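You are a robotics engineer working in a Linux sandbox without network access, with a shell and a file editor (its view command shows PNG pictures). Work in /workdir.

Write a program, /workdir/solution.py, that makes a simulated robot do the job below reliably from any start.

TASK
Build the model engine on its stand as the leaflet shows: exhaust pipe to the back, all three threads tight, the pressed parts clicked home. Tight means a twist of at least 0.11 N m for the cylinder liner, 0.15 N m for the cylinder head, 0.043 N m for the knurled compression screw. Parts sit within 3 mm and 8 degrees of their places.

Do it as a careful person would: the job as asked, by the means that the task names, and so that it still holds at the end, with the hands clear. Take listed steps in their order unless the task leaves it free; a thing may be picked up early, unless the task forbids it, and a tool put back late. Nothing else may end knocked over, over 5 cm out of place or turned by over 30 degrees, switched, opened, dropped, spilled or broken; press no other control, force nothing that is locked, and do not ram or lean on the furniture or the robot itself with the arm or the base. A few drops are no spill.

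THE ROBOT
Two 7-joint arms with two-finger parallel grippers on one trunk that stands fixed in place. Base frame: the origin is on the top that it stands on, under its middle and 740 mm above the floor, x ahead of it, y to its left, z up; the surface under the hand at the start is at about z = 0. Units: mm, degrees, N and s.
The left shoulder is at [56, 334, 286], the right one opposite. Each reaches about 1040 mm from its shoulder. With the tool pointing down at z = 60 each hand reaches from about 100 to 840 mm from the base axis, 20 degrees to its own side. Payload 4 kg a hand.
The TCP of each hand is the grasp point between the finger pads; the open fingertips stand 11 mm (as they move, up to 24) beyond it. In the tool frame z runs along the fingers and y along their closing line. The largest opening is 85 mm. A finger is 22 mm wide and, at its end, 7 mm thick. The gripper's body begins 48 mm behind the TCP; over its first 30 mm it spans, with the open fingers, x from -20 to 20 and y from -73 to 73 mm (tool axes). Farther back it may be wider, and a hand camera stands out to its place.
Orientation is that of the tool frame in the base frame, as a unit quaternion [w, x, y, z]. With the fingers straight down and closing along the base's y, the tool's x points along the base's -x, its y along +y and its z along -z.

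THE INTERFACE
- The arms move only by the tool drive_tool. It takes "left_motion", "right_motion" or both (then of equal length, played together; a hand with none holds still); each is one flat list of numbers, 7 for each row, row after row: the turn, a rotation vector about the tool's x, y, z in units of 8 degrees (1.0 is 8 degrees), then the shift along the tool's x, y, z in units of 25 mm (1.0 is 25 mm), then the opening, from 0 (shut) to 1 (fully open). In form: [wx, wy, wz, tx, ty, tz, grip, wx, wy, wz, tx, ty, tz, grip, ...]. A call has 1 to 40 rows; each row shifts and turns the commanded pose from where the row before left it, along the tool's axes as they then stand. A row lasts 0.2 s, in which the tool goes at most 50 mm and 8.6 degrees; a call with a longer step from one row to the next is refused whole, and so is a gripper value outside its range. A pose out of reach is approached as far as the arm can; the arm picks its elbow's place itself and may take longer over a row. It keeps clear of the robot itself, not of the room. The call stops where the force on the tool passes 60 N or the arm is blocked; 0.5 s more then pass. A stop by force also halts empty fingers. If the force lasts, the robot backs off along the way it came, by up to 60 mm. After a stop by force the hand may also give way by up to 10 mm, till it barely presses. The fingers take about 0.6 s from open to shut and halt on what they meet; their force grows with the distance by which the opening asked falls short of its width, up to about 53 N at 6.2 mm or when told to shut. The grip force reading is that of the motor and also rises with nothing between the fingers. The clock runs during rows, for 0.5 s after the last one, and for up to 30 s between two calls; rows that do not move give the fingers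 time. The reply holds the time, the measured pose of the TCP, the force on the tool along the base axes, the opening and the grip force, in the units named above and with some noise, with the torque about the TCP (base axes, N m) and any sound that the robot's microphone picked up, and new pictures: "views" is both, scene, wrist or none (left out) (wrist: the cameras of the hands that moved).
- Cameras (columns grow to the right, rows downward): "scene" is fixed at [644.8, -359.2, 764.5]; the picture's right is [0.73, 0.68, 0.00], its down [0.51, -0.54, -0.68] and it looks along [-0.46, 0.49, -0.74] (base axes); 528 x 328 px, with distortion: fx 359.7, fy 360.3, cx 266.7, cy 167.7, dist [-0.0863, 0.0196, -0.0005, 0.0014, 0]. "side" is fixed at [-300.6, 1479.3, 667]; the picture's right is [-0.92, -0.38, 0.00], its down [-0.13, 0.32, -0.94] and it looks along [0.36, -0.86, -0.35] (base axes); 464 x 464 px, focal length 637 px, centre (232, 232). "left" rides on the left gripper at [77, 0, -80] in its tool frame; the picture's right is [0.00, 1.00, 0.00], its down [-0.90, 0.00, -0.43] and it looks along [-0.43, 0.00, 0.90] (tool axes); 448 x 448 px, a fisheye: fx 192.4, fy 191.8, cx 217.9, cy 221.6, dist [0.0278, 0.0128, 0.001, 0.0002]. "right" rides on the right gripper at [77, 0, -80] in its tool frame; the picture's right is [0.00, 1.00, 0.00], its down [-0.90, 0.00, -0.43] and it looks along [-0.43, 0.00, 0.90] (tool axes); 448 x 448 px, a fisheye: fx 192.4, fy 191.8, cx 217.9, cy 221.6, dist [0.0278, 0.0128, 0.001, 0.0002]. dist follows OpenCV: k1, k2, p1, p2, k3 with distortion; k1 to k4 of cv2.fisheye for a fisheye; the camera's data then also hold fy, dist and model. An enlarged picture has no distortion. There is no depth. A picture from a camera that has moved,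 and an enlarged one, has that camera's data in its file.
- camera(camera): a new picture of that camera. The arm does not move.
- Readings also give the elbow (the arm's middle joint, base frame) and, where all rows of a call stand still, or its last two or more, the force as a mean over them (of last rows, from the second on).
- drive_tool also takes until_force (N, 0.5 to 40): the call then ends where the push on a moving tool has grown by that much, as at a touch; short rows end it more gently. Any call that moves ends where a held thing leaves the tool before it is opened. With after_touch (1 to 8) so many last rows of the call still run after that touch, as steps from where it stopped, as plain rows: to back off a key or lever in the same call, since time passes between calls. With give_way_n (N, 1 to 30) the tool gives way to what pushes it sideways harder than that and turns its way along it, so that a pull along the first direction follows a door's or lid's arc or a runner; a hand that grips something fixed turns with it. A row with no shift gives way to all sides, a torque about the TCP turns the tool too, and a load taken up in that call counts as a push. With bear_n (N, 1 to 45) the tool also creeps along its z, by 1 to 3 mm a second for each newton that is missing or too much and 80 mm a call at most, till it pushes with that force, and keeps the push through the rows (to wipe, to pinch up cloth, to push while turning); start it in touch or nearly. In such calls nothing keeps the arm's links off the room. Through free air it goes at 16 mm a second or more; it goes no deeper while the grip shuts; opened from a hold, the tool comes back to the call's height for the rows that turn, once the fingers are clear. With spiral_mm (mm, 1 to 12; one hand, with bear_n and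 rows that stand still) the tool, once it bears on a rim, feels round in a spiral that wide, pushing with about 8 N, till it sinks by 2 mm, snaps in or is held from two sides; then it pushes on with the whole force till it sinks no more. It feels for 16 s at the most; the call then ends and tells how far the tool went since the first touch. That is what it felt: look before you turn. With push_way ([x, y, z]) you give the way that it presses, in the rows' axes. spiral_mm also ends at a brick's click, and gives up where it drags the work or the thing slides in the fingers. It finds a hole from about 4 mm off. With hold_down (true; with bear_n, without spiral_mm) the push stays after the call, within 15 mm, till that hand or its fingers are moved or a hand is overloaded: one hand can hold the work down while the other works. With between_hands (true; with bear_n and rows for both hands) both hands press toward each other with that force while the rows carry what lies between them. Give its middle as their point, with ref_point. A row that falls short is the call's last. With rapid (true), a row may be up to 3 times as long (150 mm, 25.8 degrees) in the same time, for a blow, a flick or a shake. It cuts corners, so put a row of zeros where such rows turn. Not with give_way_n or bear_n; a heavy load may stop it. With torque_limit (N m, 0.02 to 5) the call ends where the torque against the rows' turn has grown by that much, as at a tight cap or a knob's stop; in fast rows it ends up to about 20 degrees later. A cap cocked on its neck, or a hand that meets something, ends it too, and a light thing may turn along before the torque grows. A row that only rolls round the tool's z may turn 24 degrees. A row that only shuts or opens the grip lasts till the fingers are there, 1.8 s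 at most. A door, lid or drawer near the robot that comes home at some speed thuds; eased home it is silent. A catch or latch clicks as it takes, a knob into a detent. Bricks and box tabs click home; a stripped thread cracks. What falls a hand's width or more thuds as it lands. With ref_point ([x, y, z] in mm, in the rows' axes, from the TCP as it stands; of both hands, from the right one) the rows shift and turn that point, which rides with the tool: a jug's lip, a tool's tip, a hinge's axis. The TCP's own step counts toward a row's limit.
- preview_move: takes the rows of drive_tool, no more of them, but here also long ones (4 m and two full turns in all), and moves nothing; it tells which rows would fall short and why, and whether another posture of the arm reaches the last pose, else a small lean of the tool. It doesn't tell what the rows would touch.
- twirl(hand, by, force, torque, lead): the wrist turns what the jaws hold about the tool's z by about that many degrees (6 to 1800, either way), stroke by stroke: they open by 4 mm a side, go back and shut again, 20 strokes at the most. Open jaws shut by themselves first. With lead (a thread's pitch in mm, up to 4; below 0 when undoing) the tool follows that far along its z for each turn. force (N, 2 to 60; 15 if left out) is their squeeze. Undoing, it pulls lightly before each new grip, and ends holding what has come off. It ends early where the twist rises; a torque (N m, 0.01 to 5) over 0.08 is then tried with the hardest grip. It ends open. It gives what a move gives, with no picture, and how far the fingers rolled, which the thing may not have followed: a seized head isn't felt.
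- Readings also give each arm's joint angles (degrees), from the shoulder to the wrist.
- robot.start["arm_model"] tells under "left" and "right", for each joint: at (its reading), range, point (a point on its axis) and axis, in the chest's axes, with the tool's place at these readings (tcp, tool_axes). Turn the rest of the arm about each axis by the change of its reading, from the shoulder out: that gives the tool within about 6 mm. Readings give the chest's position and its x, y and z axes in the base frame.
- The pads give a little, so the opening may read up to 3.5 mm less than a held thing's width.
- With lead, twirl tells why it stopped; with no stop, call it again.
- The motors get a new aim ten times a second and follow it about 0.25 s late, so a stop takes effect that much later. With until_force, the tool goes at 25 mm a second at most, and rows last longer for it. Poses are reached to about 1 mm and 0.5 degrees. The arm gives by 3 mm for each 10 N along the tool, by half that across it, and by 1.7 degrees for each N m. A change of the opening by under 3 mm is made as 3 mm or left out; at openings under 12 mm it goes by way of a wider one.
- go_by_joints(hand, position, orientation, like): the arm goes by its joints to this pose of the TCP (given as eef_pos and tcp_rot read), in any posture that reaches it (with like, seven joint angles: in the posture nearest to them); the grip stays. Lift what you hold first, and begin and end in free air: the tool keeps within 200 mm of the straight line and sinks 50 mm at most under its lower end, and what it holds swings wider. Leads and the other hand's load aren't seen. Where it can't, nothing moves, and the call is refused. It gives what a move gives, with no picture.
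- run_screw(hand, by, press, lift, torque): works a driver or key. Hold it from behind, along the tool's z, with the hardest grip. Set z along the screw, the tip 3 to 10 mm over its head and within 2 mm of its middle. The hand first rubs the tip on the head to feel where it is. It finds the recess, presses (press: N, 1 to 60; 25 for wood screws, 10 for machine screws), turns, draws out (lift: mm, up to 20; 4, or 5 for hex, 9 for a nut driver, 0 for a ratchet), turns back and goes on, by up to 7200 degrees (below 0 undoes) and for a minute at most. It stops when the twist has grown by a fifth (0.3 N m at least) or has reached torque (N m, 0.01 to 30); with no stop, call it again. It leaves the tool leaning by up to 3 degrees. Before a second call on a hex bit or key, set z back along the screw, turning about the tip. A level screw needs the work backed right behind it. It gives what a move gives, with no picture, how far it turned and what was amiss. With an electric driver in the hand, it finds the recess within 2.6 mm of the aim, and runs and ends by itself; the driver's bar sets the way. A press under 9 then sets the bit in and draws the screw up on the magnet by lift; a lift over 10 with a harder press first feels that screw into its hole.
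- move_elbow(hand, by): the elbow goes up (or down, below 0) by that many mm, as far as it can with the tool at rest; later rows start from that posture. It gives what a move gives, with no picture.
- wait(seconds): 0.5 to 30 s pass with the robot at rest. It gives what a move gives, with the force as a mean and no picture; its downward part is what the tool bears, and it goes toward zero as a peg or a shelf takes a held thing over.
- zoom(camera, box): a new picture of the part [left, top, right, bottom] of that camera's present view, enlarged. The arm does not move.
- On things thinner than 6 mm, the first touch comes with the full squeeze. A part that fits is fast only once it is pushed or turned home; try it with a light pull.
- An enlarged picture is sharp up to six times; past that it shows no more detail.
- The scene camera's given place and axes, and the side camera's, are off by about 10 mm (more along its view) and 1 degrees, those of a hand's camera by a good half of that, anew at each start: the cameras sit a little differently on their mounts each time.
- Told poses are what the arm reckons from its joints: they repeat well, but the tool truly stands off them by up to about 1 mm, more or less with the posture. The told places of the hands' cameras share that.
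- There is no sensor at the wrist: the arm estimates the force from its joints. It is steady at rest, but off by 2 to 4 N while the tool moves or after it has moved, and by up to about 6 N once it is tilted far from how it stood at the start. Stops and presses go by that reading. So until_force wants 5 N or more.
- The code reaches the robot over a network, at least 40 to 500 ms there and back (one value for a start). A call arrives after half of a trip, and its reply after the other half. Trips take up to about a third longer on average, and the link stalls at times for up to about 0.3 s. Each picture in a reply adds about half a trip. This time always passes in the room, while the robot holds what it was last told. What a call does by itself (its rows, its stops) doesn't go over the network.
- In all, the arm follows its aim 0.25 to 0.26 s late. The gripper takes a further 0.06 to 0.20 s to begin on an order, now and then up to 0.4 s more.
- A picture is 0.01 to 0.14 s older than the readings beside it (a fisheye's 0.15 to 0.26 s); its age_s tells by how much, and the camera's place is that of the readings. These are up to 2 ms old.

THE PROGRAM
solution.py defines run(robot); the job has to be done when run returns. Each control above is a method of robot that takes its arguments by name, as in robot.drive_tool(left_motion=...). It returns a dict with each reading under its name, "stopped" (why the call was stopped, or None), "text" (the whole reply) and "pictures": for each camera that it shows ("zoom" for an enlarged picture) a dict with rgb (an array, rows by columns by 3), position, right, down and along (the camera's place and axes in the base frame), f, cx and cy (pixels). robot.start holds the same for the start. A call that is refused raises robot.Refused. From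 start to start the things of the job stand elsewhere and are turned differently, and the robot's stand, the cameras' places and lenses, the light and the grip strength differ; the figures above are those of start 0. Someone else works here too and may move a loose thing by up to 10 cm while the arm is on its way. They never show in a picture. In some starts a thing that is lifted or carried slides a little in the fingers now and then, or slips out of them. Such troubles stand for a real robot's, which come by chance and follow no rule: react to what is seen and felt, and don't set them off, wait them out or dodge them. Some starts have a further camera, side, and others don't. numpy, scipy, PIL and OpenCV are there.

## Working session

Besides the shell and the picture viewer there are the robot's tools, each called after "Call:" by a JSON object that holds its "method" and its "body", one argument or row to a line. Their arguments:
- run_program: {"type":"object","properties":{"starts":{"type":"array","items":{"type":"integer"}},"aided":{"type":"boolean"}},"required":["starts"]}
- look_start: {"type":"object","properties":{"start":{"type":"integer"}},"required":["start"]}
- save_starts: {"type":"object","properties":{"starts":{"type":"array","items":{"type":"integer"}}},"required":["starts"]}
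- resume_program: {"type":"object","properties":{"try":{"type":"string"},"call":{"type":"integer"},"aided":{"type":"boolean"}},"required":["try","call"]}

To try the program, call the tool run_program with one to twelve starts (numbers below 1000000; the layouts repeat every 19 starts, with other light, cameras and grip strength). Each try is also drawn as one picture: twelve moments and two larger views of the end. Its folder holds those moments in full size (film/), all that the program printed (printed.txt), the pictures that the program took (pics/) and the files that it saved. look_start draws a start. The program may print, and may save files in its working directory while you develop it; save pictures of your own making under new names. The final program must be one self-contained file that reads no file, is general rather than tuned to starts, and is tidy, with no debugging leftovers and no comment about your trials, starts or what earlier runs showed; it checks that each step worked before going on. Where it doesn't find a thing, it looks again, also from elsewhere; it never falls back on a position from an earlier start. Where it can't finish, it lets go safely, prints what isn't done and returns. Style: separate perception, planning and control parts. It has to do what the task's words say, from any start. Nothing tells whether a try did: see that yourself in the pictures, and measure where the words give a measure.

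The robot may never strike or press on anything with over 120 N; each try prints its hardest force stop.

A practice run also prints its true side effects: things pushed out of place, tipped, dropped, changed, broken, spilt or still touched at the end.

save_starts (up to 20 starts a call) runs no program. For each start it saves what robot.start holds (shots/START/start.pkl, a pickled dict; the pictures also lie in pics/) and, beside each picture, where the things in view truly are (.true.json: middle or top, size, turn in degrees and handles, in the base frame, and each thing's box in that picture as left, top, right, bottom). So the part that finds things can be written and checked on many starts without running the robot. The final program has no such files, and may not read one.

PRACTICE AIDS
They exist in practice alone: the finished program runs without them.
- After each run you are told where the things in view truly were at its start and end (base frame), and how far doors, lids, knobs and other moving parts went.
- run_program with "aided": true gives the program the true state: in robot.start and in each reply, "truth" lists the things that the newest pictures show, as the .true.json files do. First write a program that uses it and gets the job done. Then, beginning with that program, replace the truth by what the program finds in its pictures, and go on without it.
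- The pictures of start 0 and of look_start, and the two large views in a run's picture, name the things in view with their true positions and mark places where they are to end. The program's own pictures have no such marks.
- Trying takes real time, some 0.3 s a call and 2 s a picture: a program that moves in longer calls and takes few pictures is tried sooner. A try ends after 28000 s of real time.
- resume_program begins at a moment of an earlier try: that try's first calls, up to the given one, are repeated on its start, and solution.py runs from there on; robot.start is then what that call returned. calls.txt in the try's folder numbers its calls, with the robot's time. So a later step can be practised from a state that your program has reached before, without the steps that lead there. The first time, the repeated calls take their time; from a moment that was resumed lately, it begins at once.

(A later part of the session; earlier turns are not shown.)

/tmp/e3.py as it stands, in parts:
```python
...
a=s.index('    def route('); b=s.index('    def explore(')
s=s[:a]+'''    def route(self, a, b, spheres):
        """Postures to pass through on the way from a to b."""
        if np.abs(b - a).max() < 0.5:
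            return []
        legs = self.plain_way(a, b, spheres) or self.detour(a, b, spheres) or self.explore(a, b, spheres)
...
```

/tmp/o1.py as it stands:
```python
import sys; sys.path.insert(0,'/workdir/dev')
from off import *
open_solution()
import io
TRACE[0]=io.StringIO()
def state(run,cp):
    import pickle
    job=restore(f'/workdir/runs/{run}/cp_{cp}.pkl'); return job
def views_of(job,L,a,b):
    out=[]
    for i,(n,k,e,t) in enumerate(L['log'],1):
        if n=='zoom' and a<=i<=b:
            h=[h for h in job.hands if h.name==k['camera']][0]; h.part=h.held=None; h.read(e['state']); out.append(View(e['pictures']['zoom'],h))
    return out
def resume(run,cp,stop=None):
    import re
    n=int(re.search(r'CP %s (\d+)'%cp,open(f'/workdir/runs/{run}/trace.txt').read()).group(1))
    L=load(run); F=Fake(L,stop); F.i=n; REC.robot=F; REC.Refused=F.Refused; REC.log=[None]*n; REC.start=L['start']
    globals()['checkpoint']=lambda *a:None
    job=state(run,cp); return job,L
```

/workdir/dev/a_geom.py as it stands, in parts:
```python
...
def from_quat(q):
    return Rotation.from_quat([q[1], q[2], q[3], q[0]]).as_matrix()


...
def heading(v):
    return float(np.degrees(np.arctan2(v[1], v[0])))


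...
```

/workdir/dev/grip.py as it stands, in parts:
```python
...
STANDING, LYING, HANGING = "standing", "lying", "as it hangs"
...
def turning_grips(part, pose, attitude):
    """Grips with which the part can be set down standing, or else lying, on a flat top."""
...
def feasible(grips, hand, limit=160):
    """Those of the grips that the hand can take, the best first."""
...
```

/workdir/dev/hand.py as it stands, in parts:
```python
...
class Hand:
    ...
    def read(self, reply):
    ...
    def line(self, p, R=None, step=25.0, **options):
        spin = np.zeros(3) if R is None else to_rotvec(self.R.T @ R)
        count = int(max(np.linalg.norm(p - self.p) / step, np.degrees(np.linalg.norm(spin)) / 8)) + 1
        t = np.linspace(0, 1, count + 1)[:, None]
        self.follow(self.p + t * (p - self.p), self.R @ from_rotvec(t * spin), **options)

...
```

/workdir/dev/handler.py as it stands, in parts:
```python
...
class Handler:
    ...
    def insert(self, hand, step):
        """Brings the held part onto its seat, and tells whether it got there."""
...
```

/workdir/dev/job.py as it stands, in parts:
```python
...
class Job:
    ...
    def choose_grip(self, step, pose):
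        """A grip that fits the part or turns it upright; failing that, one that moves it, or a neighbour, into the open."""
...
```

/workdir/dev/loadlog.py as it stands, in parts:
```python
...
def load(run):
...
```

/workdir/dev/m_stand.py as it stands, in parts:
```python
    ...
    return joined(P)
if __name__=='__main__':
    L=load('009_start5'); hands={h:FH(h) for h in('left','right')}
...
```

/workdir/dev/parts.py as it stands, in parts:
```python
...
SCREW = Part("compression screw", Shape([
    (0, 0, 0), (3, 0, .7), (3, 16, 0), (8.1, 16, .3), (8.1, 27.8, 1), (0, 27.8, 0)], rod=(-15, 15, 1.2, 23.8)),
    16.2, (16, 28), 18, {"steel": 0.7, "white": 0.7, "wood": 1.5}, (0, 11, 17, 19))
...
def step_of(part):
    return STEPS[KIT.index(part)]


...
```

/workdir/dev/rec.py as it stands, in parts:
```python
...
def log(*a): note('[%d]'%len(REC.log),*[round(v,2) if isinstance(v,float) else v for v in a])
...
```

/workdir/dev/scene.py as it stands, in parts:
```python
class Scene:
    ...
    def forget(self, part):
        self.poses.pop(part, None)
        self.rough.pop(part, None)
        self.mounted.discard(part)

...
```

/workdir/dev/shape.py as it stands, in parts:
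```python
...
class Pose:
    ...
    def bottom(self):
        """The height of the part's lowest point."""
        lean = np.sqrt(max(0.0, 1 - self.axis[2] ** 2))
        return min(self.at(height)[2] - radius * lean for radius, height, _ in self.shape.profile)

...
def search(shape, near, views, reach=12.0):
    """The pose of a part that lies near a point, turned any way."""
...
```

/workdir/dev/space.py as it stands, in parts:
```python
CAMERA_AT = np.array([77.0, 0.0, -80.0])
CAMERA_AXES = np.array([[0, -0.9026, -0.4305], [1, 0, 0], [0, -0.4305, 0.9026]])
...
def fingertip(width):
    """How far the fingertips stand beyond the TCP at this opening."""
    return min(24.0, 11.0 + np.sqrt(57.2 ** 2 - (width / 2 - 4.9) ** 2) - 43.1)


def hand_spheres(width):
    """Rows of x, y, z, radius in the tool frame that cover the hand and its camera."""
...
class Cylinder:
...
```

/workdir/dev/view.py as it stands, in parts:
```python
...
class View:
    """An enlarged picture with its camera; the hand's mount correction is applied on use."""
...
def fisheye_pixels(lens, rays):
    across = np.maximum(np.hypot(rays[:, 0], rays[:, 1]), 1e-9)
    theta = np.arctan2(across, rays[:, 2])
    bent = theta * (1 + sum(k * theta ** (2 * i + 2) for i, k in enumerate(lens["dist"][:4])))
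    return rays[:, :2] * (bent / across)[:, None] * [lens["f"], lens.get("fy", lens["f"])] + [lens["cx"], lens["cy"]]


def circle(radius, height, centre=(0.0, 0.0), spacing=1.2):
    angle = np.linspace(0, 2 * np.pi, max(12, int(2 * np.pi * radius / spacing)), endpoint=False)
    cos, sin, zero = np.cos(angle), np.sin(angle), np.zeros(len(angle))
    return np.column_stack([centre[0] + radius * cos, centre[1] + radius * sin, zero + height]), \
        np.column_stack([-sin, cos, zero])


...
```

```bash
cd /workdir/dev; cat loadlog.py off.py; python3 - <<'E'
from loadlog import *
L=load('033_start1000')
for i in (240,242):
    n,k,e,t=L['log'][i-1]; print(k); print(e['text']); print()
E
grep -E 'map|calib' ../runs/033_start1009/trace.txt; grep -h 'stops so far\|blocked' ../runs/03[013]*/trace.txt | cut -c1-200
```

```text
import pickle, cv2, numpy as np, glob
def load(run):
    d=sorted(glob.glob(f'/workdir/runs/{run}' if run.endswith('/') else f'/workdir/runs/{run}*'))[0] if not run.startswith('/') else run
    L=pickle.load(open(d+'/log.pkl','rb'))
    last=L['start']
    for name,k,e,tag in L['log']:
        if 'left_eef_pos' in e: last=e
        else: e['state']=last
        for c,p in e['pictures'].items():
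            p['rgb']=cv2.imdecode(p['rgb'],cv2.IMREAD_COLOR)
    return L
def zooms(L,pref=''):
    return [(tag,k['camera'],e['pictures']['zoom'],e['state']) for name,k,e,tag in L['log'] if name=='zoom' and tag.startswith(pref)]
def proj(p,P):
    d=np.asarray(P,float)-p['position']; z=d@p['along']
    return np.stack([p['cx']+p['f']*(d@p['right'])/z,p['cy']+p['f']*(d@p['down'])/z],-1),z
import sys,types,pickle,glob; sys.path.insert(0,'/workdir/dev')
import numpy as np
from loadlog import load,zooms
from mont import mont
from devlib import draw
def open_solution(modname=None):
    g=sys._getframe(1).f_globals
    exec(compile(open('/workdir/solution.py').read(),'/workdir/solution.py','exec'),g)
    class R: start={}; Refused=Exception
    g['REC']=g['Recorder'](R())
class End(BaseException): pass
class Fake:
    class Refused(Exception): pass
    def __init__(s,L,stop=None): s.start=L['start']; s.log=L['log'][:stop]; s.i=0
    def __getattr__(s,name):
        def g(**k):
            if s.i>=len(s.log): raise End()
            n,kk,e,tag=s.log[s.i]; s.i+=1
            if n!=name: print('DIVERGED at',s.i,n,name); raise End()
            if 'refused' in e: raise s.Refused(e['refused'])
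            return e
        return g
def replay(run,stop=None,quiet=True,src=None):
    """runs the try's own program on its recorded replies; returns the frames at the end"""
    import io,contextlib,os,traceback
    g=sys._getframe(1).f_globals; L=load(run)
    exec(compile(src or open('/workdir/solution.py').read(),'/workdir/solution.py','exec'),g)
    g['REC']=R=g['Recorder'](Fake(L,stop)); R.light=True; g['TRUE'].update(g['truth'](L['start']) if L['start'].get('truth') else {}); g['checkpoint']=lambda *a:None
    try:
        with contextlib.redirect_stdout(io.StringIO() if quiet else sys.stdout): g['main'](R)
    except BaseException as e:
        tb=e.__traceback__; fr={}
        while tb: fr[tb.tb_frame.f_code.co_name]=tb.tb_frame.f_locals; tb=tb.tb_next
        print(repr(e),list(fr)); return fr
{'hand': 'left', 'position': [264.0981369662629, 428.21714499453435, 123.57820254333933], 'orientation': [-0.08715574274765786, 1.246108857555478e-17, 0.9961946980917455, 1.3254760924931372e-16], 'like': [-21.157567308324445, 14.58287148025562, 0.0, 132.73847196617385, 5.354732348556041, 42.14968723282408, -163.13781745226322]}
clock: 601.6
left_eef_pos: [263.9, 428.6, 123.3]
left_tcp_rot: [-0.087, 0.001, 0.996, 0.001]
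left_force: [-0.1, -0.2, 0.0]
left_wrist_torque: [0.1, -0.04, -0.05]
left_width: 85.2
left_grasp_force: 0.0
left_joint angles: [-18.0, 14.6, 3.7, 132.9, 4.3, 41.9, -161.7]
left_elbow: [158.8, 368.0, 692.9]
right_eef_pos: [278.6, -328.5, 722.8]
right_tcp_rot: [0.237, 0.752, 0.5, 0.359]
right_force: [-0.3, 1.8, -2.4]
right_wrist_torque: [-0.11, -0.14, -0.16]
right_width: 18.0
right_grasp_force: 0.0
right_joint angles: [1.4, -28.0, 0.0, 62.0, 1.0, 95.1, 66.4]
right_elbow: [-137.0, -339.9, 657.0]
chest position: [0.2, 0.1, 285.7]
chest axes: [[1.0, 0.0, 0.0], [0.0, 1.0, 0.0], [0.0, 0.0, 1.0]]

{'hand': 'left', 'position': [364.0268251972906, 526.3288810849131, 110.68750334770353], 'orientation': [-0.20906461293484868, 0.2526840003001846, 0.94302952738004, 0.05601869420181811], 'like': [-17.612374982553863, 34.259899217473155, 0.0, 106.16027510472784, 21.37800835046732, 58.88063215198622, -146.66714636320413]}
clock: 603.5
left_eef_pos: [288.3, 468.9, 120.9]
left_tcp_rot: [-0.101, 0.104, 0.986, 0.082]
left_force: [-0.4, -0.9, 1.0]
left_wrist_torque: [0.04, -0.04, -0.1]
left_width: 85.2
left_grasp_force: 0.0
left_joint angles: [-10.9, 17.8, 6.9, 130.2, 17.2, 40.4, -164.2]
left_elbow: [185.9, 359.8, 685.9]
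right_eef_pos: [278.8, -328.6, 722.8]
right_tcp_rot: [0.238, 0.752, 0.5, 0.358]
right_force: [-1.6, 0.4, -2.0]
right_wrist_torque: [-0.04, -0.42, 0.14]
right_width: 18.0
right_grasp_force: 0.0
right_joint angles: [1.4, -28.0, 0.0, 62.0, 1.0, 95.1, 66.4]
right_elbow: [-137.0, -339.9, 657.0]
chest position: [0.3, 0.2, 285.7]
chest axes: [[1.0, -0.0002, 0.0], [0.0002, 1.0, 0.0], [0.0, 0.0, 1.0]]
stops so far: 1, the hardest at 75 N
stopped (left hand): the force on the tool passed its limit at 75 N (the readings are from after the stop); the commanded pose is now the measured one

[26] map [264.   14.    7.5] [224.  12.  15.] True [('iner', 10), ('ring', 13), ('cket', 4), ('ston', 6), ('head', 5), ('crew', 7), ('turi', 8), ('lter', 5), ('tank', 9), (' cap', 5)]
[38] calibrated right 6 [225.27   4.61  15.  ] -0.16 0.62 [-3.68  4.56  1.46]
[53] calibrated left 6 [224.09   4.6   15.  ] 0.23 0.54 [  0.43  -3.78 -12.29]
[53] map [264.    8.    7.5] [224.09   4.6   15.  ] True [('iner', 2), ('ring', 11), ('cket', 3), ('ston', 0), ('head', 7), ('crew', 2), ('turi', 0), ('lter', 2), ('tank', 4), (' cap', 1)]
   > 242 go_by_joints stops so far: 1, the hardest at 75 N | stopped (left hand): the force on the tool passed its limit at 75 N (the readings are from after the stop); the commanded pose is now the m
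   > 492 drive_tool heard: snap | stops so far: 1, the hardest at 75 N
   > 613 drive_tool stops so far: 1, the hardest at 75 N | stopped in row 11 (right hand): the torque grew by the amount asked; the commanded pose is now the measured one
   > 652 drive_tool stops so far: 1, the hardest at 75 N | stopped in row 4 (right hand): the torque grew by the amount asked; the commanded pose is now the measured one
   > 666 drive_tool stops so far: 1, the hardest at 75 N | stopped in row 24 (right hand): the torque grew by the amount asked; the commanded pose is now the measured one
   > 752 drive_tool heard: snap | stops so far: 1, the hardest at 75 N
   > 809 go_by_joints heard: thud | stops so far: 1, the hardest at 75 N | stopped (right hand): the held thing left the tool; the commanded pose is now the measured one
   > 891 drive_tool heard: snap | stops so far: 1, the hardest at 75 N
   > 980 drive_tool heard: snap | stops so far: 1, the hardest at 75 N
```

```bash
cd /workdir/runs; python3 - <<'E'
import cv2,numpy as np,os,json
rows=[]
for r in ('033_start1000','032_start1009'):
    ims=[]
    for c in ('scene','side','left'):
        f=f'{r}/pics/000_{c}.png'
        if os.path.exists(f):
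            im=cv2.imread(f); ims.append(im); print(r,c,im.shape,open(f.replace('.png','.json')).read()[:330])
    H=max(i.shape[0] for i in ims); rows.append(np.hstack([cv2.copyMakeBorder(i,0,H-i.shape[0],0,0,0) for i in ims]))
W=max(i.shape[1] for i in rows)
cv2.imwrite('/tmp/a.png',np.vstack([cv2.copyMakeBorder(i,0,0,0,W-i.shape[1],0) for i in rows]))
E
```

```text
033_start1000 scene (328, 528, 3) {"position": [832.8, -363.1, 575.6], "right": [0.5628, 0.8266, 0.0], "down": [0.4756, -0.3239, -0.8178], "along": [-0.676, 0.4603, -0.5754], "f": 357.9, "cx": 266.7, "cy": 167.7, "fy": 358.6, "dist": [-0.0863, 0.0196, -0.0005, 0.0014, 0], "model": "radial", "age_s": 0.038}
033_start1000 side (464, 464, 3) {"position": [7.4, 727.1, 467.9], "right": [-0.9193, -0.3935, 0.0], "down": [-0.1686, 0.3939, -0.9035], "along": [0.3556, -0.8306, -0.4285], "f": 470.5, "cx": 232.0, "cy": 232.0, "age_s": 0.035}
033_start1000 left (448, 448, 3) {"position": [394.4, 270.9, 381.9], "right": [0.0017, 1.0, 0.0002], "down": [0.903, -0.0017, 0.4295], "along": [0.4295, -0.0005, -0.903], "f": 192.4, "cx": 217.9, "cy": 221.6, "fy": 191.8, "dist": [0.0278, 0.0128, 0.001, 0.0002], "model": "fisheye", "age_s": 0.232}
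032_start1009 scene (328, 528, 3) {"position": [1031.1, 321.5, 958.6], "right": [-0.3672, 0.9301, 0.0], "down": [0.623, 0.246, -0.7425], "along": [-0.6906, -0.2727, -0.6698], "f": 410.5, "cx": 266.7, "cy": 167.7, "fy": 411.2, "dist": [-0.0863, 0.0196, -0.0005, 0.0014, 0], "model": "radial", "age_s": 0.083}
032_start1009 side (464, 464, 3) {"position": [-70.7, -181.8, 952.0], "right": [0.6101, -0.7923, 0.0], "down": [-0.72, -0.5544, -0.4174], "along": [0.3307, 0.2546, -0.9087], "f": 417.9, "cx": 232.0, "cy": 232.0, "age_s": 0.105}
032_start1009 left (448, 448, 3) {"position": [327.0, 218.9, 401.4], "right": [0.0018, 1.0, 0.0002], "down": [0.9023, -0.0018, 0.4312], "along": [0.4312, -0.0006, -0.9023], "f": 192.4, "cx": 217.9, "cy": 221.6, "fy": 191.8, "dist": [0.0278, 0.0128, 0.001, 0.0002], "model": "fisheye", "age_s": 0.245}
```

View /tmp/a.png

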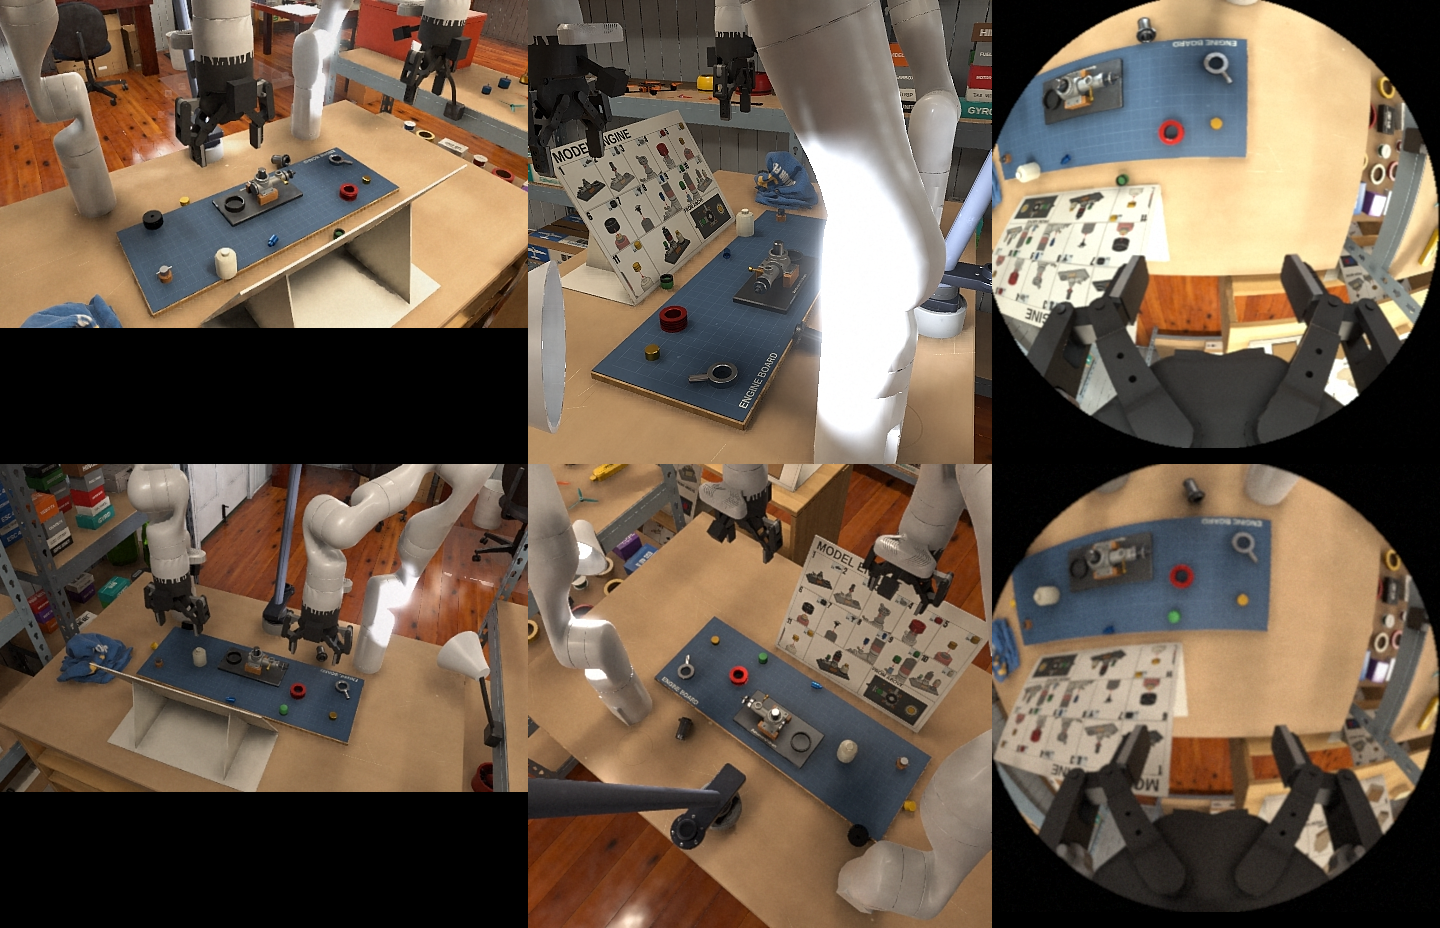

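```bash
cd /workdir/runs; python3 - <<'E'
import cv2,numpy as np,os,json,glob
np.set_printoptions(precision=1,suppress=True)
def ray(r,c,uv,board):
    j=json.load(open(f'{r}/pics/000_{c}.json')); K=np.array([[j['f'],0,j['cx']],[0,j.get('fy',j['f']),j['cy']],[0,0,1]])
    p=cv2.undistortPoints(np.array([[uv]],float),K,np.array(j.get('dist',[0]*5),float))[0,0]
    d=np.array(j['right'])*p[0]+np.array(j['down'])*p[1]+np.array(j['along'])
    return np.array(j['position'])-[*board,0],d/np.linalg.norm(d)
R=[ray('033_start1000','side',(20,345),(315,10)),ray('033_start1000','scene',(415,62),(315,10)),ray('032_start1009','scene',(452,188),(265,10)),ray('032_start1009','side',(57,88),(265,10))]
A=sum(np.eye(3)-np.outer(d,d) for p,d in R); b=sum((np.eye(3)-np.outer(d,d))@p for p,d in R); x=np.linalg.solve(A,b); print(x,[np.linalg.norm(np.cross(x-p,d)).round() for p,d in R])
# project lamp into all starts; collect crops
import re
out=[]
for r in sorted(glob.glob('03[012]_*')):
    tr=None
    for c in ('scene','side'):
        f=f'{r}/pics/000_{c}.json'
        if not os.path.exists(f): continue
        j=json.load(open(f)); print(r,c,j['position'],end='; ')
    print()
E
```

```text
[-48.7 502.7 253.4] [np.float64(22.0), np.float64(5.0), np.float64(27.0), np.float64(12.0)]
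030_start129 scene [871.1, 627.9, 993.0]; 030_start129 side [92.6, 814.4, 379.8]; 
030_start135 scene [-145.0, 404.4, 869.5]; 030_start135 side [577.3, 731.0, 416.4]; 
030_start141 scene [770.1, -225.3, 895.1]; 030_start141 side [-4.5, 825.9, 414.2]; 
030_start147 scene [809.8, -97.1, 803.6]; 030_start147 side [42.9, 791.7, 375.0]; 
030_start150 scene [853.3, -29.1, 736.2]; 030_start150 side [-281.1, 461.6, 440.9]; 
030_start151 scene [849.3, -40.7, 794.3]; 030_start151 side [-22.4, 1052.3, 454.2]; 
030_start152 scene [-246.5, -339.0, 792.2]; 030_start152 side [501.3, 1190.2, 523.8]; 
030_start153 scene [-56.5, 383.2, 853.1]; 030_start153 side [902.4, 411.7, 493.2]; 
030_start155 scene [862.6, 90.1, 748.6]; 030_start155 side [-8.3, 736.9, 440.4]; 
030_start156 scene [-163.1, 295.1, 794.3]; 030_start156 side [763.4, 523.3, 457.6]; 
030_start157 scene [40.7, 461.4, 877.9]; 030_start157 side [731.3, 624.9, 504.1]; 
030_start158 scene [830.0, 678.6, 628.4]; 030_start158 side [50.1, -704.8, 465.2]; 
031_start159 scene [-220.9, 278.6, 793.8]; 031_start159 side [80.3, -900.9, 525.5]; 
031_start160 scene [813.6, 27.8, 851.2]; 031_start160 side [36.1, 110.3, 1017.6]; 
031_start161 scene [876.4, -163.2, 731.3]; 031_start161 side [-92.4, 178.2, 1304.5]; 
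031_start162 scene [730.2, -477.2, 705.0]; 031_start162 side [15.0, 746.3, 429.7]; 
031_start163 scene [767.6, -488.9, 600.3]; 031_start163 side [36.4, 207.5, 966.3]; 
031_start164 scene [229.7, 667.9, 669.3]; 031_start164 side [-39.8, -6.3, 1312.2]; 
031_start165 scene [873.1, 268.5, 655.3]; 031_start165 side [92.2, -72.7, 1000.2]; 
031_start166 scene [829.3, -201.2, 728.7]; 031_start166 side [29.5, 772.0, 360.4]; 
031_start167 scene [737.3, -423.7, 672.3]; 031_start167 side [90.1, -717.7, 465.8]; 
031_start168 scene [776.7, -312.4, 756.8]; 031_start168 side [34.1, 5.1, 1001.6]; 
031_start169 scene [783.2, 343.9, 634.7]; 031_start169 side [-137.0, 41.2, 1272.6]; 
031_start173 scene [813.2, -452.9, 595.9]; 031_start173 side [-349.6, 539.0, 487.1]; 
032_start1000 scene [832.8, -363.1, 575.6]; 032_start1000 side [7.4, 727.1, 467.9]; 
032_start1001 scene [-109.1, 347.7, 839.3]; 032_start1001 side [759.5, 551.9, 509.5]; 
032_start1002 scene [1115.9, 73.1, 1049.8]; 032_start1002 side [-75.3, 800.2, 377.5]; 
032_start1003 scene [-125.8, 360.1, 841.7]; 032_start1003 side [1039.2, 768.7, 657.2]; 
032_start1004 scene [766.9, -116.5, 837.4]; 032_start1004 side [21.4, 743.4, 415.5]; 
032_start1005 scene [914.5, 105.1, 624.6]; 032_start1005 side [-91.6, 66.2, 1285.2]; 
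032_start1006 scene [849.5, -165.5, 787.6]; 032_start1006 side [104.7, 720.2, 420.4]; 
032_start1007 scene [-221.6, -296.7, 808.7]; 032_start1007 side [484.5, 802.4, 445.5]; 
032_start1008 scene [351.3, 627.8, 717.2]; 032_start1008 side [-53.2, -197.1, 1318.3]; 
032_start1009 scene [1031.1, 321.5, 958.6]; 032_start1009 side [-70.7, -181.8, 952.0]; 
032_start1010 scene [927.3, 58.0, 709.3]; 032_start1010 side [49.4, -751.5, 459.7]; 
032_start1011 scene [969.9, 580.8, 859.5]; 032_start1011 side [25.8, 684.8, 429.4]; 
```

```bash
cd /workdir/runs; cat > /tmp/lamp.py <<'E'
import cv2,numpy as np,os,json,glob,pickle,sys
np.set_printoptions(precision=1,suppress=True)
sys.path.insert(0,'/workdir/dev')
def board_of(r):
    for f in glob.glob(f'{r}/pics/000_*.true.json'):
        pass
    L=pickle.load(open(r+'/log.pkl','rb'))
    for e in [L['start']]+[x[2] for x in L['log']]:
        for t in e.get('truth') or []:
            if 'board' in t['name']: return np.array(t['centre'])*[1,1,0]
def project(j,P):
    R=np.array([j['right'],j['down'],j['along']]); K=np.array([[j['f'],0,j['cx']],[0,j.get('fy',j['f']),j['cy']],[0,0,1]])
    v=(np.atleast_2d(P)-j['position'])@R.T
    return cv2.projectPoints(v,np.zeros(3),np.zeros(3),K,np.array(j.get('dist',[0]*5),float))[0][:,0],v[:,2]
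if __name__=='__main__':
    out=[]
    for r in sorted(glob.glob('03[013]_*')):
        b=board_of(r)
        for c in ('scene','side'):
            f=f'{r}/pics/000_{c}.json'; j=json.load(open(f)); im=cv2.imread(f.replace('json','png'))
            uv,z=project(j,b+[-49,503,253]); uv=uv[0]
            if z[0]>300 and 15<uv[0]<im.shape[1]-15 and 15<uv[1]<im.shape[0]-15:
                h=int(130*j['f']/z[0]); im=cv2.copyMakeBorder(im,300,300,300,300,0); u,v=(uv+300).astype(int)
                crop=cv2.resize(im[v-h:v+h,u-h:u+h],(200,200)); cv2.circle(crop,(100,100),3,(0,0,255),-1); cv2.circle(crop,(100,100),46,(0,0,255),1)
                cv2.putText(crop,'%s %s %d %d'%(r[9:],c[:2],b[0],b[1]),(2,12),0,.42,(0,255,255),1); out.append(crop)
    print(len(out)); out=out[:35]; out+=[out[0]*0]*(-len(out)%7)
    cv2.imwrite('/tmp/a.png',np.vstack([np.hstack(out[i:i+7]) for i in range(0,len(out),7)]))
E
python3 /tmp/lamp.py
```

```text
40
```

View /tmp/a.png

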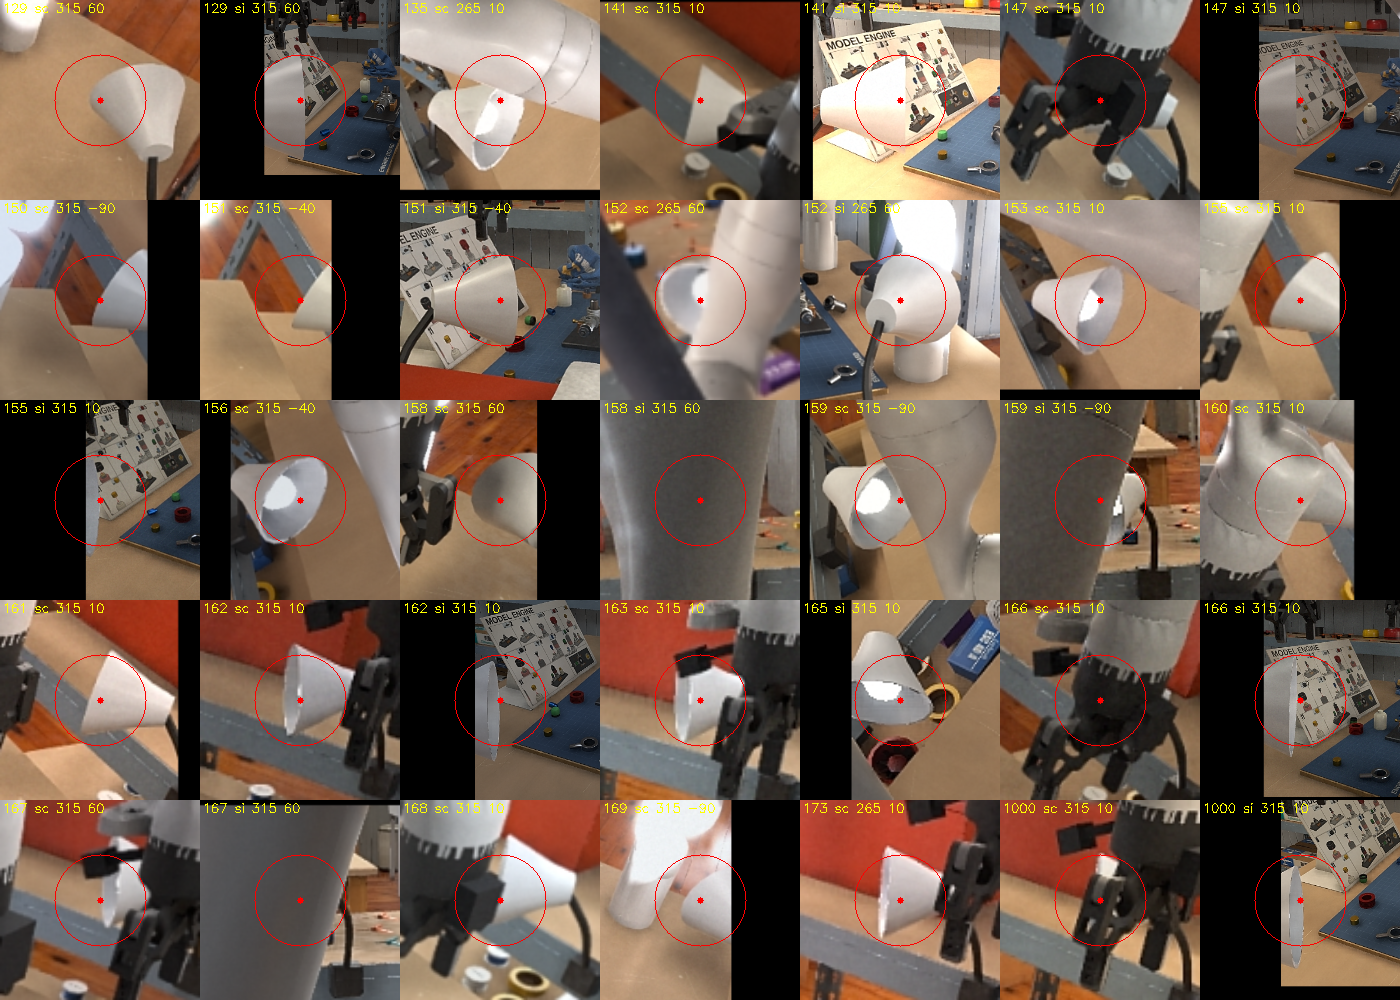

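```bash
cd /workdir/runs; cat > /tmp/l2.py <<'E'
exec(open('/tmp/lamp.py').read().split("if __name__")[0])
def ray(s,c,px):
    r=glob.glob(f'03[013]_start{s}')[0]; b=board_of(r); j=json.load(open(f'{r}/pics/000_{c}.json'))
    uv,z=project(j,b+[-49,503,253]); h=int(130*j['f']/z[0]); uv=uv[0]+(np.array(px)-100)*h/100
    K=np.array([[j['f'],0,j['cx']],[0,j.get('fy',j['f']),j['cy']],[0,0,1]])
    p=cv2.undistortPoints(np.array([[uv]],float),K,np.array(j.get('dist',[0]*5),float))[0,0]
    d=np.array(j['right'])*p[0]+np.array(j['down'])*p[1]+np.array(j['along'])
    return np.array(j['position'])-b,d/np.linalg.norm(d)
def tri(obs):
    R=[ray(*o) for o in obs]
    A=sum(np.eye(3)-np.outer(d,d) for p,d in R); b=sum((np.eye(3)-np.outer(d,d))@p for p,d in R); x=np.linalg.solve(A,b); print(x,[int(np.linalg.norm(np.cross(x-p,d))) for p,d in R])
tri([(129,'scene',(160,155)),(141,'side',(22,105)),(151,'side',(28,103)),(152,'side',(82,115)),(153,'scene',(35,100)),(161,'scene',(172,112)),(168,'scene',(174,88))])
tri([(153,'scene',(97,105)),(156,'scene',(94,97)),(135,'scene',(95,130)),(162,'scene',(92,90)),(173,'scene',(86,92)),(165,'side',(97,103)),(166,'side',(92,100)),(1000,'side',(96,110))])
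tri([(159,'side',(150,180)),(167,'side',(150,185)),(168,'scene',(182,172)),(162,'scene',(175,185))])
# ground plan from several fixed cameras
out=[]
for s,c in ((1009,'scene'),(1009,'side'),(161,'side'),(164,'side'),(1008,'side'),(152,'scene')):
    r=glob.glob(f'03[013]_start{s}')[0]; b=board_of(r); j=json.load(open(f'{r}/pics/000_{c}.json')); im=cv2.imread(f'{r}/pics/000_{c}.png')
    xs,ys=np.arange(600,-600,-4.),np.arange(900,-900,-4.); G=np.stack(np.meshgrid(xs,ys,[0.],indexing='ij'),-1).reshape(-1,3)+b
    uv,z=project(j,G); uv[z<0]=-1; m=cv2.remap(im,uv.reshape(300,450,2).astype(np.float32),None,1)
    for x in range(-500,600,100): cv2.line(m,(0,(600-x)//4),(450,(600-x)//4),(0,255,255) if x==0 else (200,200,0),1) if x in(0,300,400,-300,-400) else 0
    for y in (-630,630): cv2.line(m,((900-y)//4,0),((900-y)//4,300),(0,0,255),1)
    out.append(m)
cv2.imwrite('/tmp/a.png',np.vstack([np.hstack(out[:3]),np.hstack(out[3:])]))
E
python3 /tmp/l2.py
```

```text
[  1.  580.2 268.2] [19, 2, 4, 6, 12, 11, 7]
[-61.  512.7 256.1] [7, 16, 24, 6, 14, 11, 12, 8]
[ 32.3 645.1 111. ] [7, 12, 24, 8]
```

View /tmp/a.png

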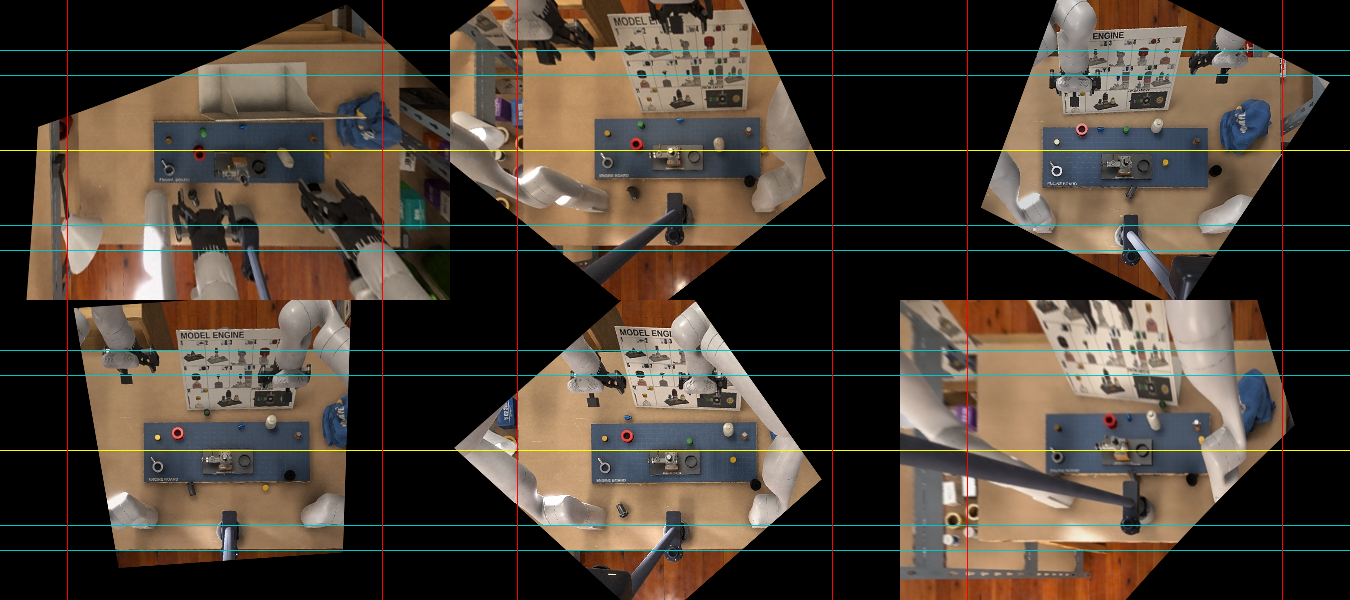

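```bash
cd /workdir/dev; python3 - <<'E'
exec(open('/tmp/o1.py').read())
L=load('033_start1008')
for i in (490,492,493,494,505,507,508,509,524,525,526,569,570,571):
    n,k,e,t=L['log'][i-1]
    if 'left_eef_pos' not in e: continue
    F=np.array(e['left_force']); T=np.array(e['left_wrist_torque']); R=from_quat(e['left_tcp_rot'])
    print(i,e['left_eef_pos'],F,T,'r',(np.array([-T[1],T[0]])/F[2]*1000).round() if F[2]>5 else '', R[:,0],R[:,1],R[:,2])
print([t for t in L['start']['truth'] if 'board' in t['name'] or 'leaflet' in t['name']])
job=state('033_start1008','venturi'); b=job.scene.fixed['leaflet']; print(b.centre,b.half,b.rot); print(job.scene.board.centre,job.scene.board.rot)
ims=[L['log'][i-1][2]['pictures']['zoom']['rgb'] for i in (487,491,498,500)]
cv2.imwrite('/tmp/a.png',np.hstack([cv2.resize(i,(340,340)) for i in ims])[...,::-1])
E
```

```text
490 [460.8, 209.6, 107.4] [ 0.9  0.  -2.2] [-0.25  0.11 -0.2 ] r  [ 0.05  0.68 -0.73] [ 1.   -0.06  0.  ] [-0.04 -0.73 -0.68]
492 [460.6, 210.6, 32.2] [0.2 1.  5.7] [-0.13  0.3  -0.18] r [-53. -23.] [ 0.04  0.68 -0.73] [ 1.   -0.06 -0.01] [-0.05 -0.73 -0.68]
493 [460.7, 210.5, 32.2] [-0.8  1.1 13.6] [ 0.04  0.45 -0.11] r [-33.   3.] [ 0.04  0.68 -0.73] [ 1.   -0.07 -0.01] [-0.05 -0.73 -0.68]
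494 [460.9, 210.5, 32.1] [-1.8  1.9 22.5] [ 0.01  0.68 -0.08] r [-30.   0.] [ 0.04  0.68 -0.73] [ 1.   -0.07 -0.01] [-0.06 -0.73 -0.68]
505 [460.0, 209.0, 107.4] [ 0.  -2.  -1.1] [ 0.11 -0.04 -0.06] r  [ 0.04  0.7  -0.71] [ 1.   -0.06  0.  ] [-0.04 -0.71 -0.7 ]
507 [461.1, 209.0, 32.3] [ 1.1 -0.3  6.4] [ 0.01  0.43 -0.31] r [-67.   2.] [ 0.04  0.7  -0.72] [ 1.   -0.06 -0.  ] [-0.04 -0.71 -0.7 ]
508 [461.2, 209.0, 32.3] [ 0.7 -1.8 14.4] [ 0.08  0.5  -0.11] r [-35.   6.] [ 0.04  0.7  -0.72] [ 1.   -0.06 -0.  ] [-0.04 -0.71 -0.7 ]
509 [461.3, 209.0, 32.2] [ 0.5 -1.  20.9] [-0.06  0.7  -0.14] r [-33.  -3.] [ 0.04  0.7  -0.71] [ 1.   -0.06 -0.01] [-0.04 -0.71 -0.7 ]
524 [461.0, 209.4, 32.1] [ 0.9 -0.6 -0.3] [-0.12  0.15 -0.25] r  [ 0.04  0.69 -0.72] [ 1.   -0.06 -0.  ] [-0.05 -0.72 -0.7 ]
525 [461.1, 209.3, 32.2] [1.9 0.2 7.2] [-0.2   0.36 -0.19] r [-50. -28.] [ 0.05  0.69 -0.72] [ 1.   -0.06  0.01] [-0.04 -0.72 -0.69]
526 [461.4, 209.3, 32.1] [ 1.2  2.3 15.6] [-0.18  0.57 -0.16] r [-37. -12.] [ 0.04  0.69 -0.72] [ 1.   -0.06 -0.  ] [-0.05 -0.72 -0.69]
569 [460.8, 209.6, 32.3] [1.7 0.5 0.3] [-0.11  0.25 -0.28] r  [ 0.05  0.69 -0.72] [ 1.   -0.06  0.  ] [-0.04 -0.72 -0.69]
570 [461.0, 209.5, 32.2] [1.  1.2 8. ] [-0.14  0.44 -0.28] r [-55. -18.] [ 0.05  0.69 -0.72] [ 1.   -0.06  0.  ] [-0.05 -0.72 -0.69]
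571 [461.1, 209.5, 32.0] [ 2.9  1.9 14.8] [-0.42  0.66 -0.2 ] r [-45. -28.] [ 0.04  0.69 -0.72] [ 1.   -0.06 -0.01] [-0.05 -0.72 -0.69]
[{'name': 'model engine leaflet', 'centre': [589.0, -50.0, 133.0], 'size': [420.0, 193.0, 265.0], 'yaw': -93.0, 'tilt': 0, 'foot_top_z': [0.0, 265.0]}, {'name': 'engine board', 'centre': [315.0, 10.0, 15.0], 'size': [660.0, 240.0, 29.0], 'yaw': -90.0, 'tilt': 0, 'foot_top_z': [0.0, 29.0]}]
[598.03 -50.41 126.27] [ 40. 215. 160.] [[ 0.9   0.05  0.44]
 [-0.05  1.   -0.02]
 [-0.44  0.    0.9 ]]
[314.   10.    7.5] [[ 1.   -0.01  0.  ]
 [ 0.01  1.    0.  ]
 [ 0.    0.    1.  ]]
```

View /tmp/a.png

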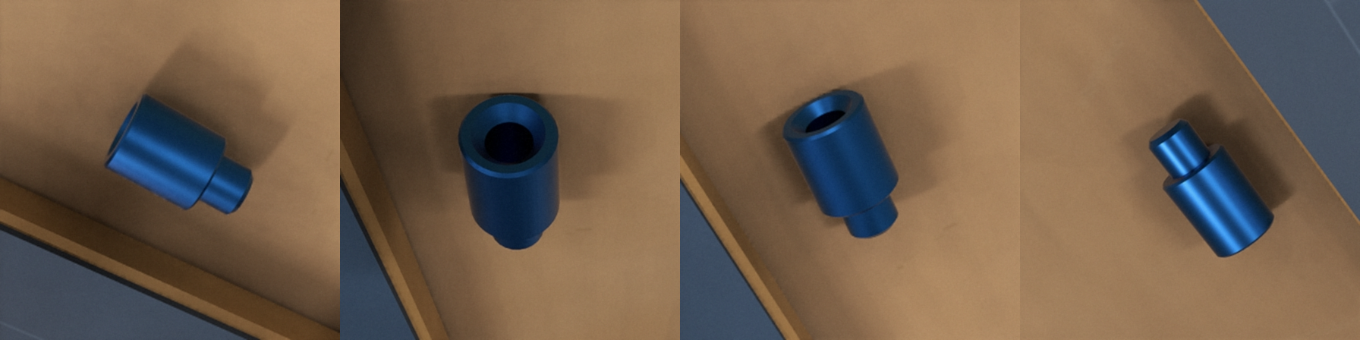

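```bash
cd /workdir/dev; python3 - <<'E'
exec(open('/tmp/o1.py').read())
out=[]
for run,hn in (('033_start1000','left'),('033_start1003','right')):
    L=load(run); job=state(run,'liner'); h=[h for h in job.hands if h.name==hn][0]
    lens=L['start']['pictures'][hn]; im=lens['rgb']
    place=CAMERA_AT+CAMERA_AXES@h.mount[0]; axes=CAMERA_AXES@h.mount[1]
    w=85.1; tip=fingertip(w)
    for xx in (11,):
        ys,zs=np.arange(-90,90,0.25),np.arange(tip+10,tip-70,-0.25)
        G=np.stack(np.meshgrid([xx],zs,ys,indexing='ij'),-1).reshape(-1,3)[:,[0,2,1]]
        uv=fisheye_pixels(lens,(G-place)@axes).reshape(len(zs),len(ys),2).astype(np.float32)-0.5
        m=cv2.remap(im,uv,None,cv2.INTER_CUBIC); m=(255*(m/255.)**0.55).astype(np.uint8); m=cv2.resize(m,None,fx=2,fy=2)
        for s in hand_spheres(w):
            if s[0]>5 and s[0]<12: cv2.circle(m,(int((s[1]+90)*8),int((tip+10-s[2])*8)),int(s[3]*8),(255,0,0),1)
        out.append(m[:520])
cv2.imwrite('/tmp/a.png',np.vstack(out)[...,::-1])
E
```

```text
(no output)
```

View /tmp/a.png

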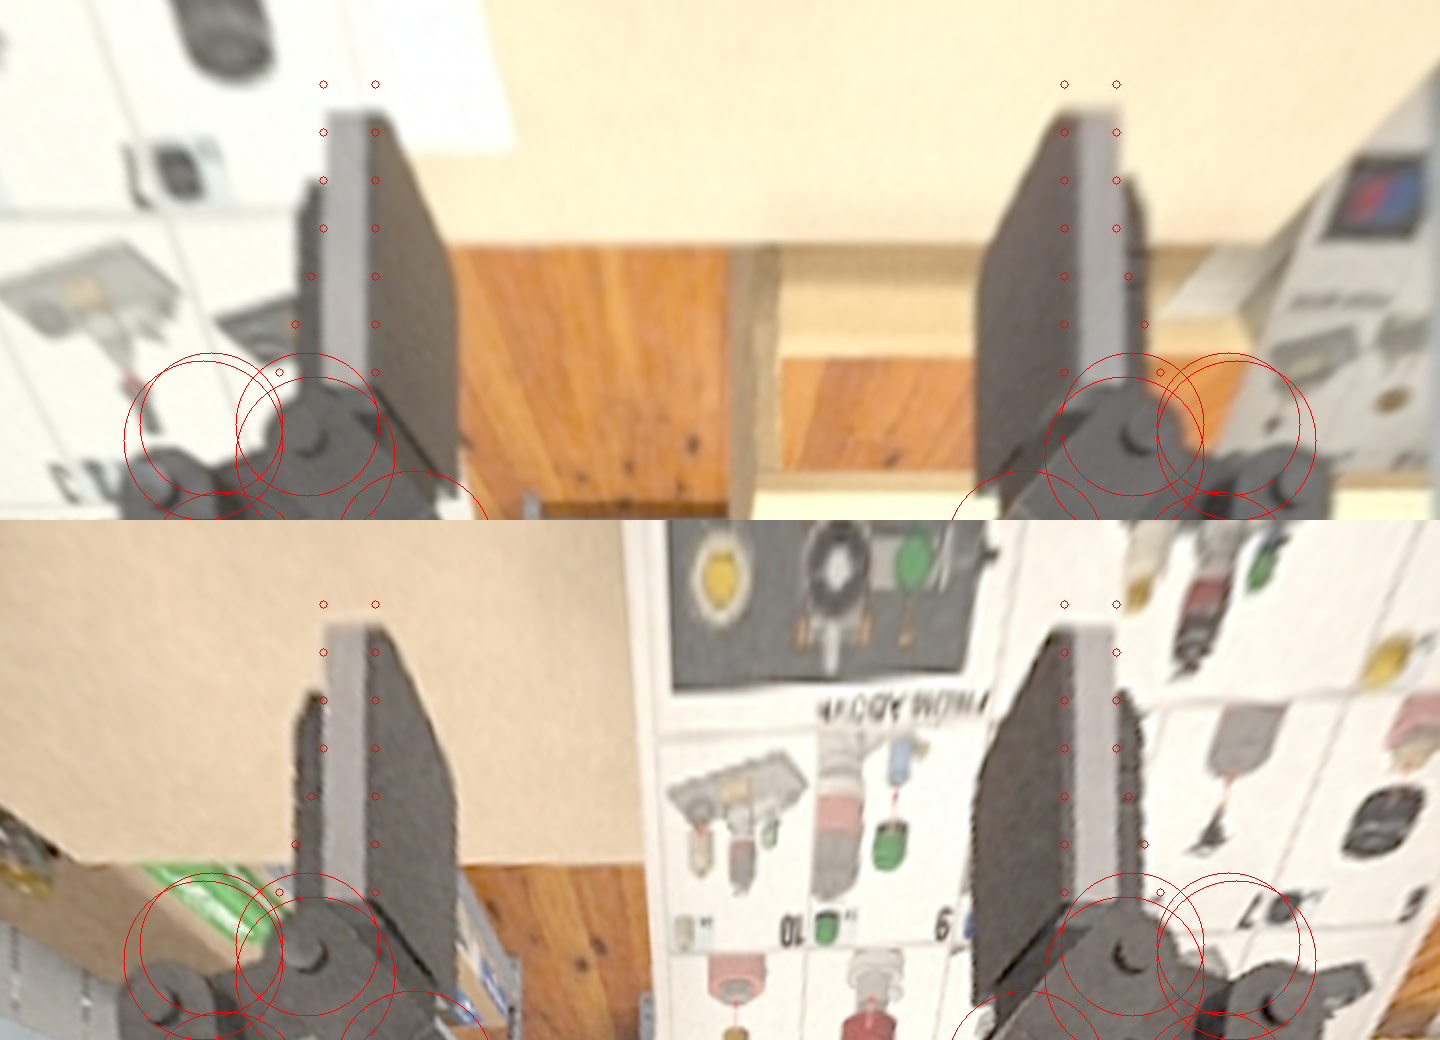

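```bash
cd /workdir/dev; cat > /tmp/s9.py <<'E'
exec(open('/tmp/o1.py').read())
import json,re,traceback,time
job=state('033_start1009','screw'); sc=job.scene
def pic(n,h):
    d='/workdir/runs/032_start1009/pics/%d_zoom'%n; j=json.load(open(d+'.json')); j['rgb']=cv2.imread(d+'.png')[...,::-1].copy(); v=View(j,h); v.blockers=v.near_things=[]; return v
views=[pic(n,job.hands[0]) for n in (885,887,889)]
cv2.imwrite('/tmp/a.png',np.hstack([cv2.resize(v.rgb,(340,340)) for v in views])[...,::-1])
for h in job.hands:
    views=[pic(n,h) for n in (885,887,889)]
    pose=search(SCREW.shape,np.array([349,-232,23.]),views); print(pose.centre,pose.tilt,heading(pose.axis),pose.fit,pose.rot[:,0],pose.bottom())
import pickle
sc.forget(SCREW); sc.poses[SCREW]=pose
sc.fixed['holder']=Cylinder([325,-270,15],[325,-270,29],12.5)
print(sc.fixed['leaflet'].centre)
for o in list(sc.rough):
    print(o.name,sc.rough[o])
job.lookout.locate=lambda p:None
print(len(turning_grips(SCREW,pose,STANDING)),sorted({g.lean for g in turning_grips(SCREW,pose,STANDING)}))
for h in job.hands: print([(g.lean,round(g.cost,1)) for g in feasible(turning_grips(SCREW,pose,STANDING),h)])
try:
    g=job.choose_grip(step_of(SCREW),pose); print(g.lean,g.attitude)
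except Exception: traceback.print_exc()
E
python3 /tmp/s9.py
```

```text
[ 358.2  -237.46    3.48] 0.0 0.0 0.0 [1. 0. 0.] -10.417505100558493
[ 358.2  -236.71    2.38] 0.0 0.0 0.0 [1. 0. 0.] -11.518283136305424
[522.08 -52.79 126.27]
venturi [372.    -6.    27.95]
air filter [350. 146.  27.]
fuel tank [ 272. -156.   44.]
tank cap [ 256.   -334.      7.15]
396 [-45, -40, -35, -30, -25, -20, -15, -10, -5, 0, 5, 10, 15, 20, 25, 30, 35, 40, 45, 50, 55, 60]
[]
[]Traceback (most recent call last):
  File "/tmp/s9.py", line 21, in <module>
    g=job.choose_grip(step_of(SCREW),pose); print(g.lean,g.attitude)
  File "/workdir/solution.py", line 2422, in choose_grip
    grip = plan_moving(hands, other, scene.poses[other])
                                     ~~~~~~~~~~~^^^^^^^
KeyError: <__main__.Part object at 0x7fdf786e6e50>
```

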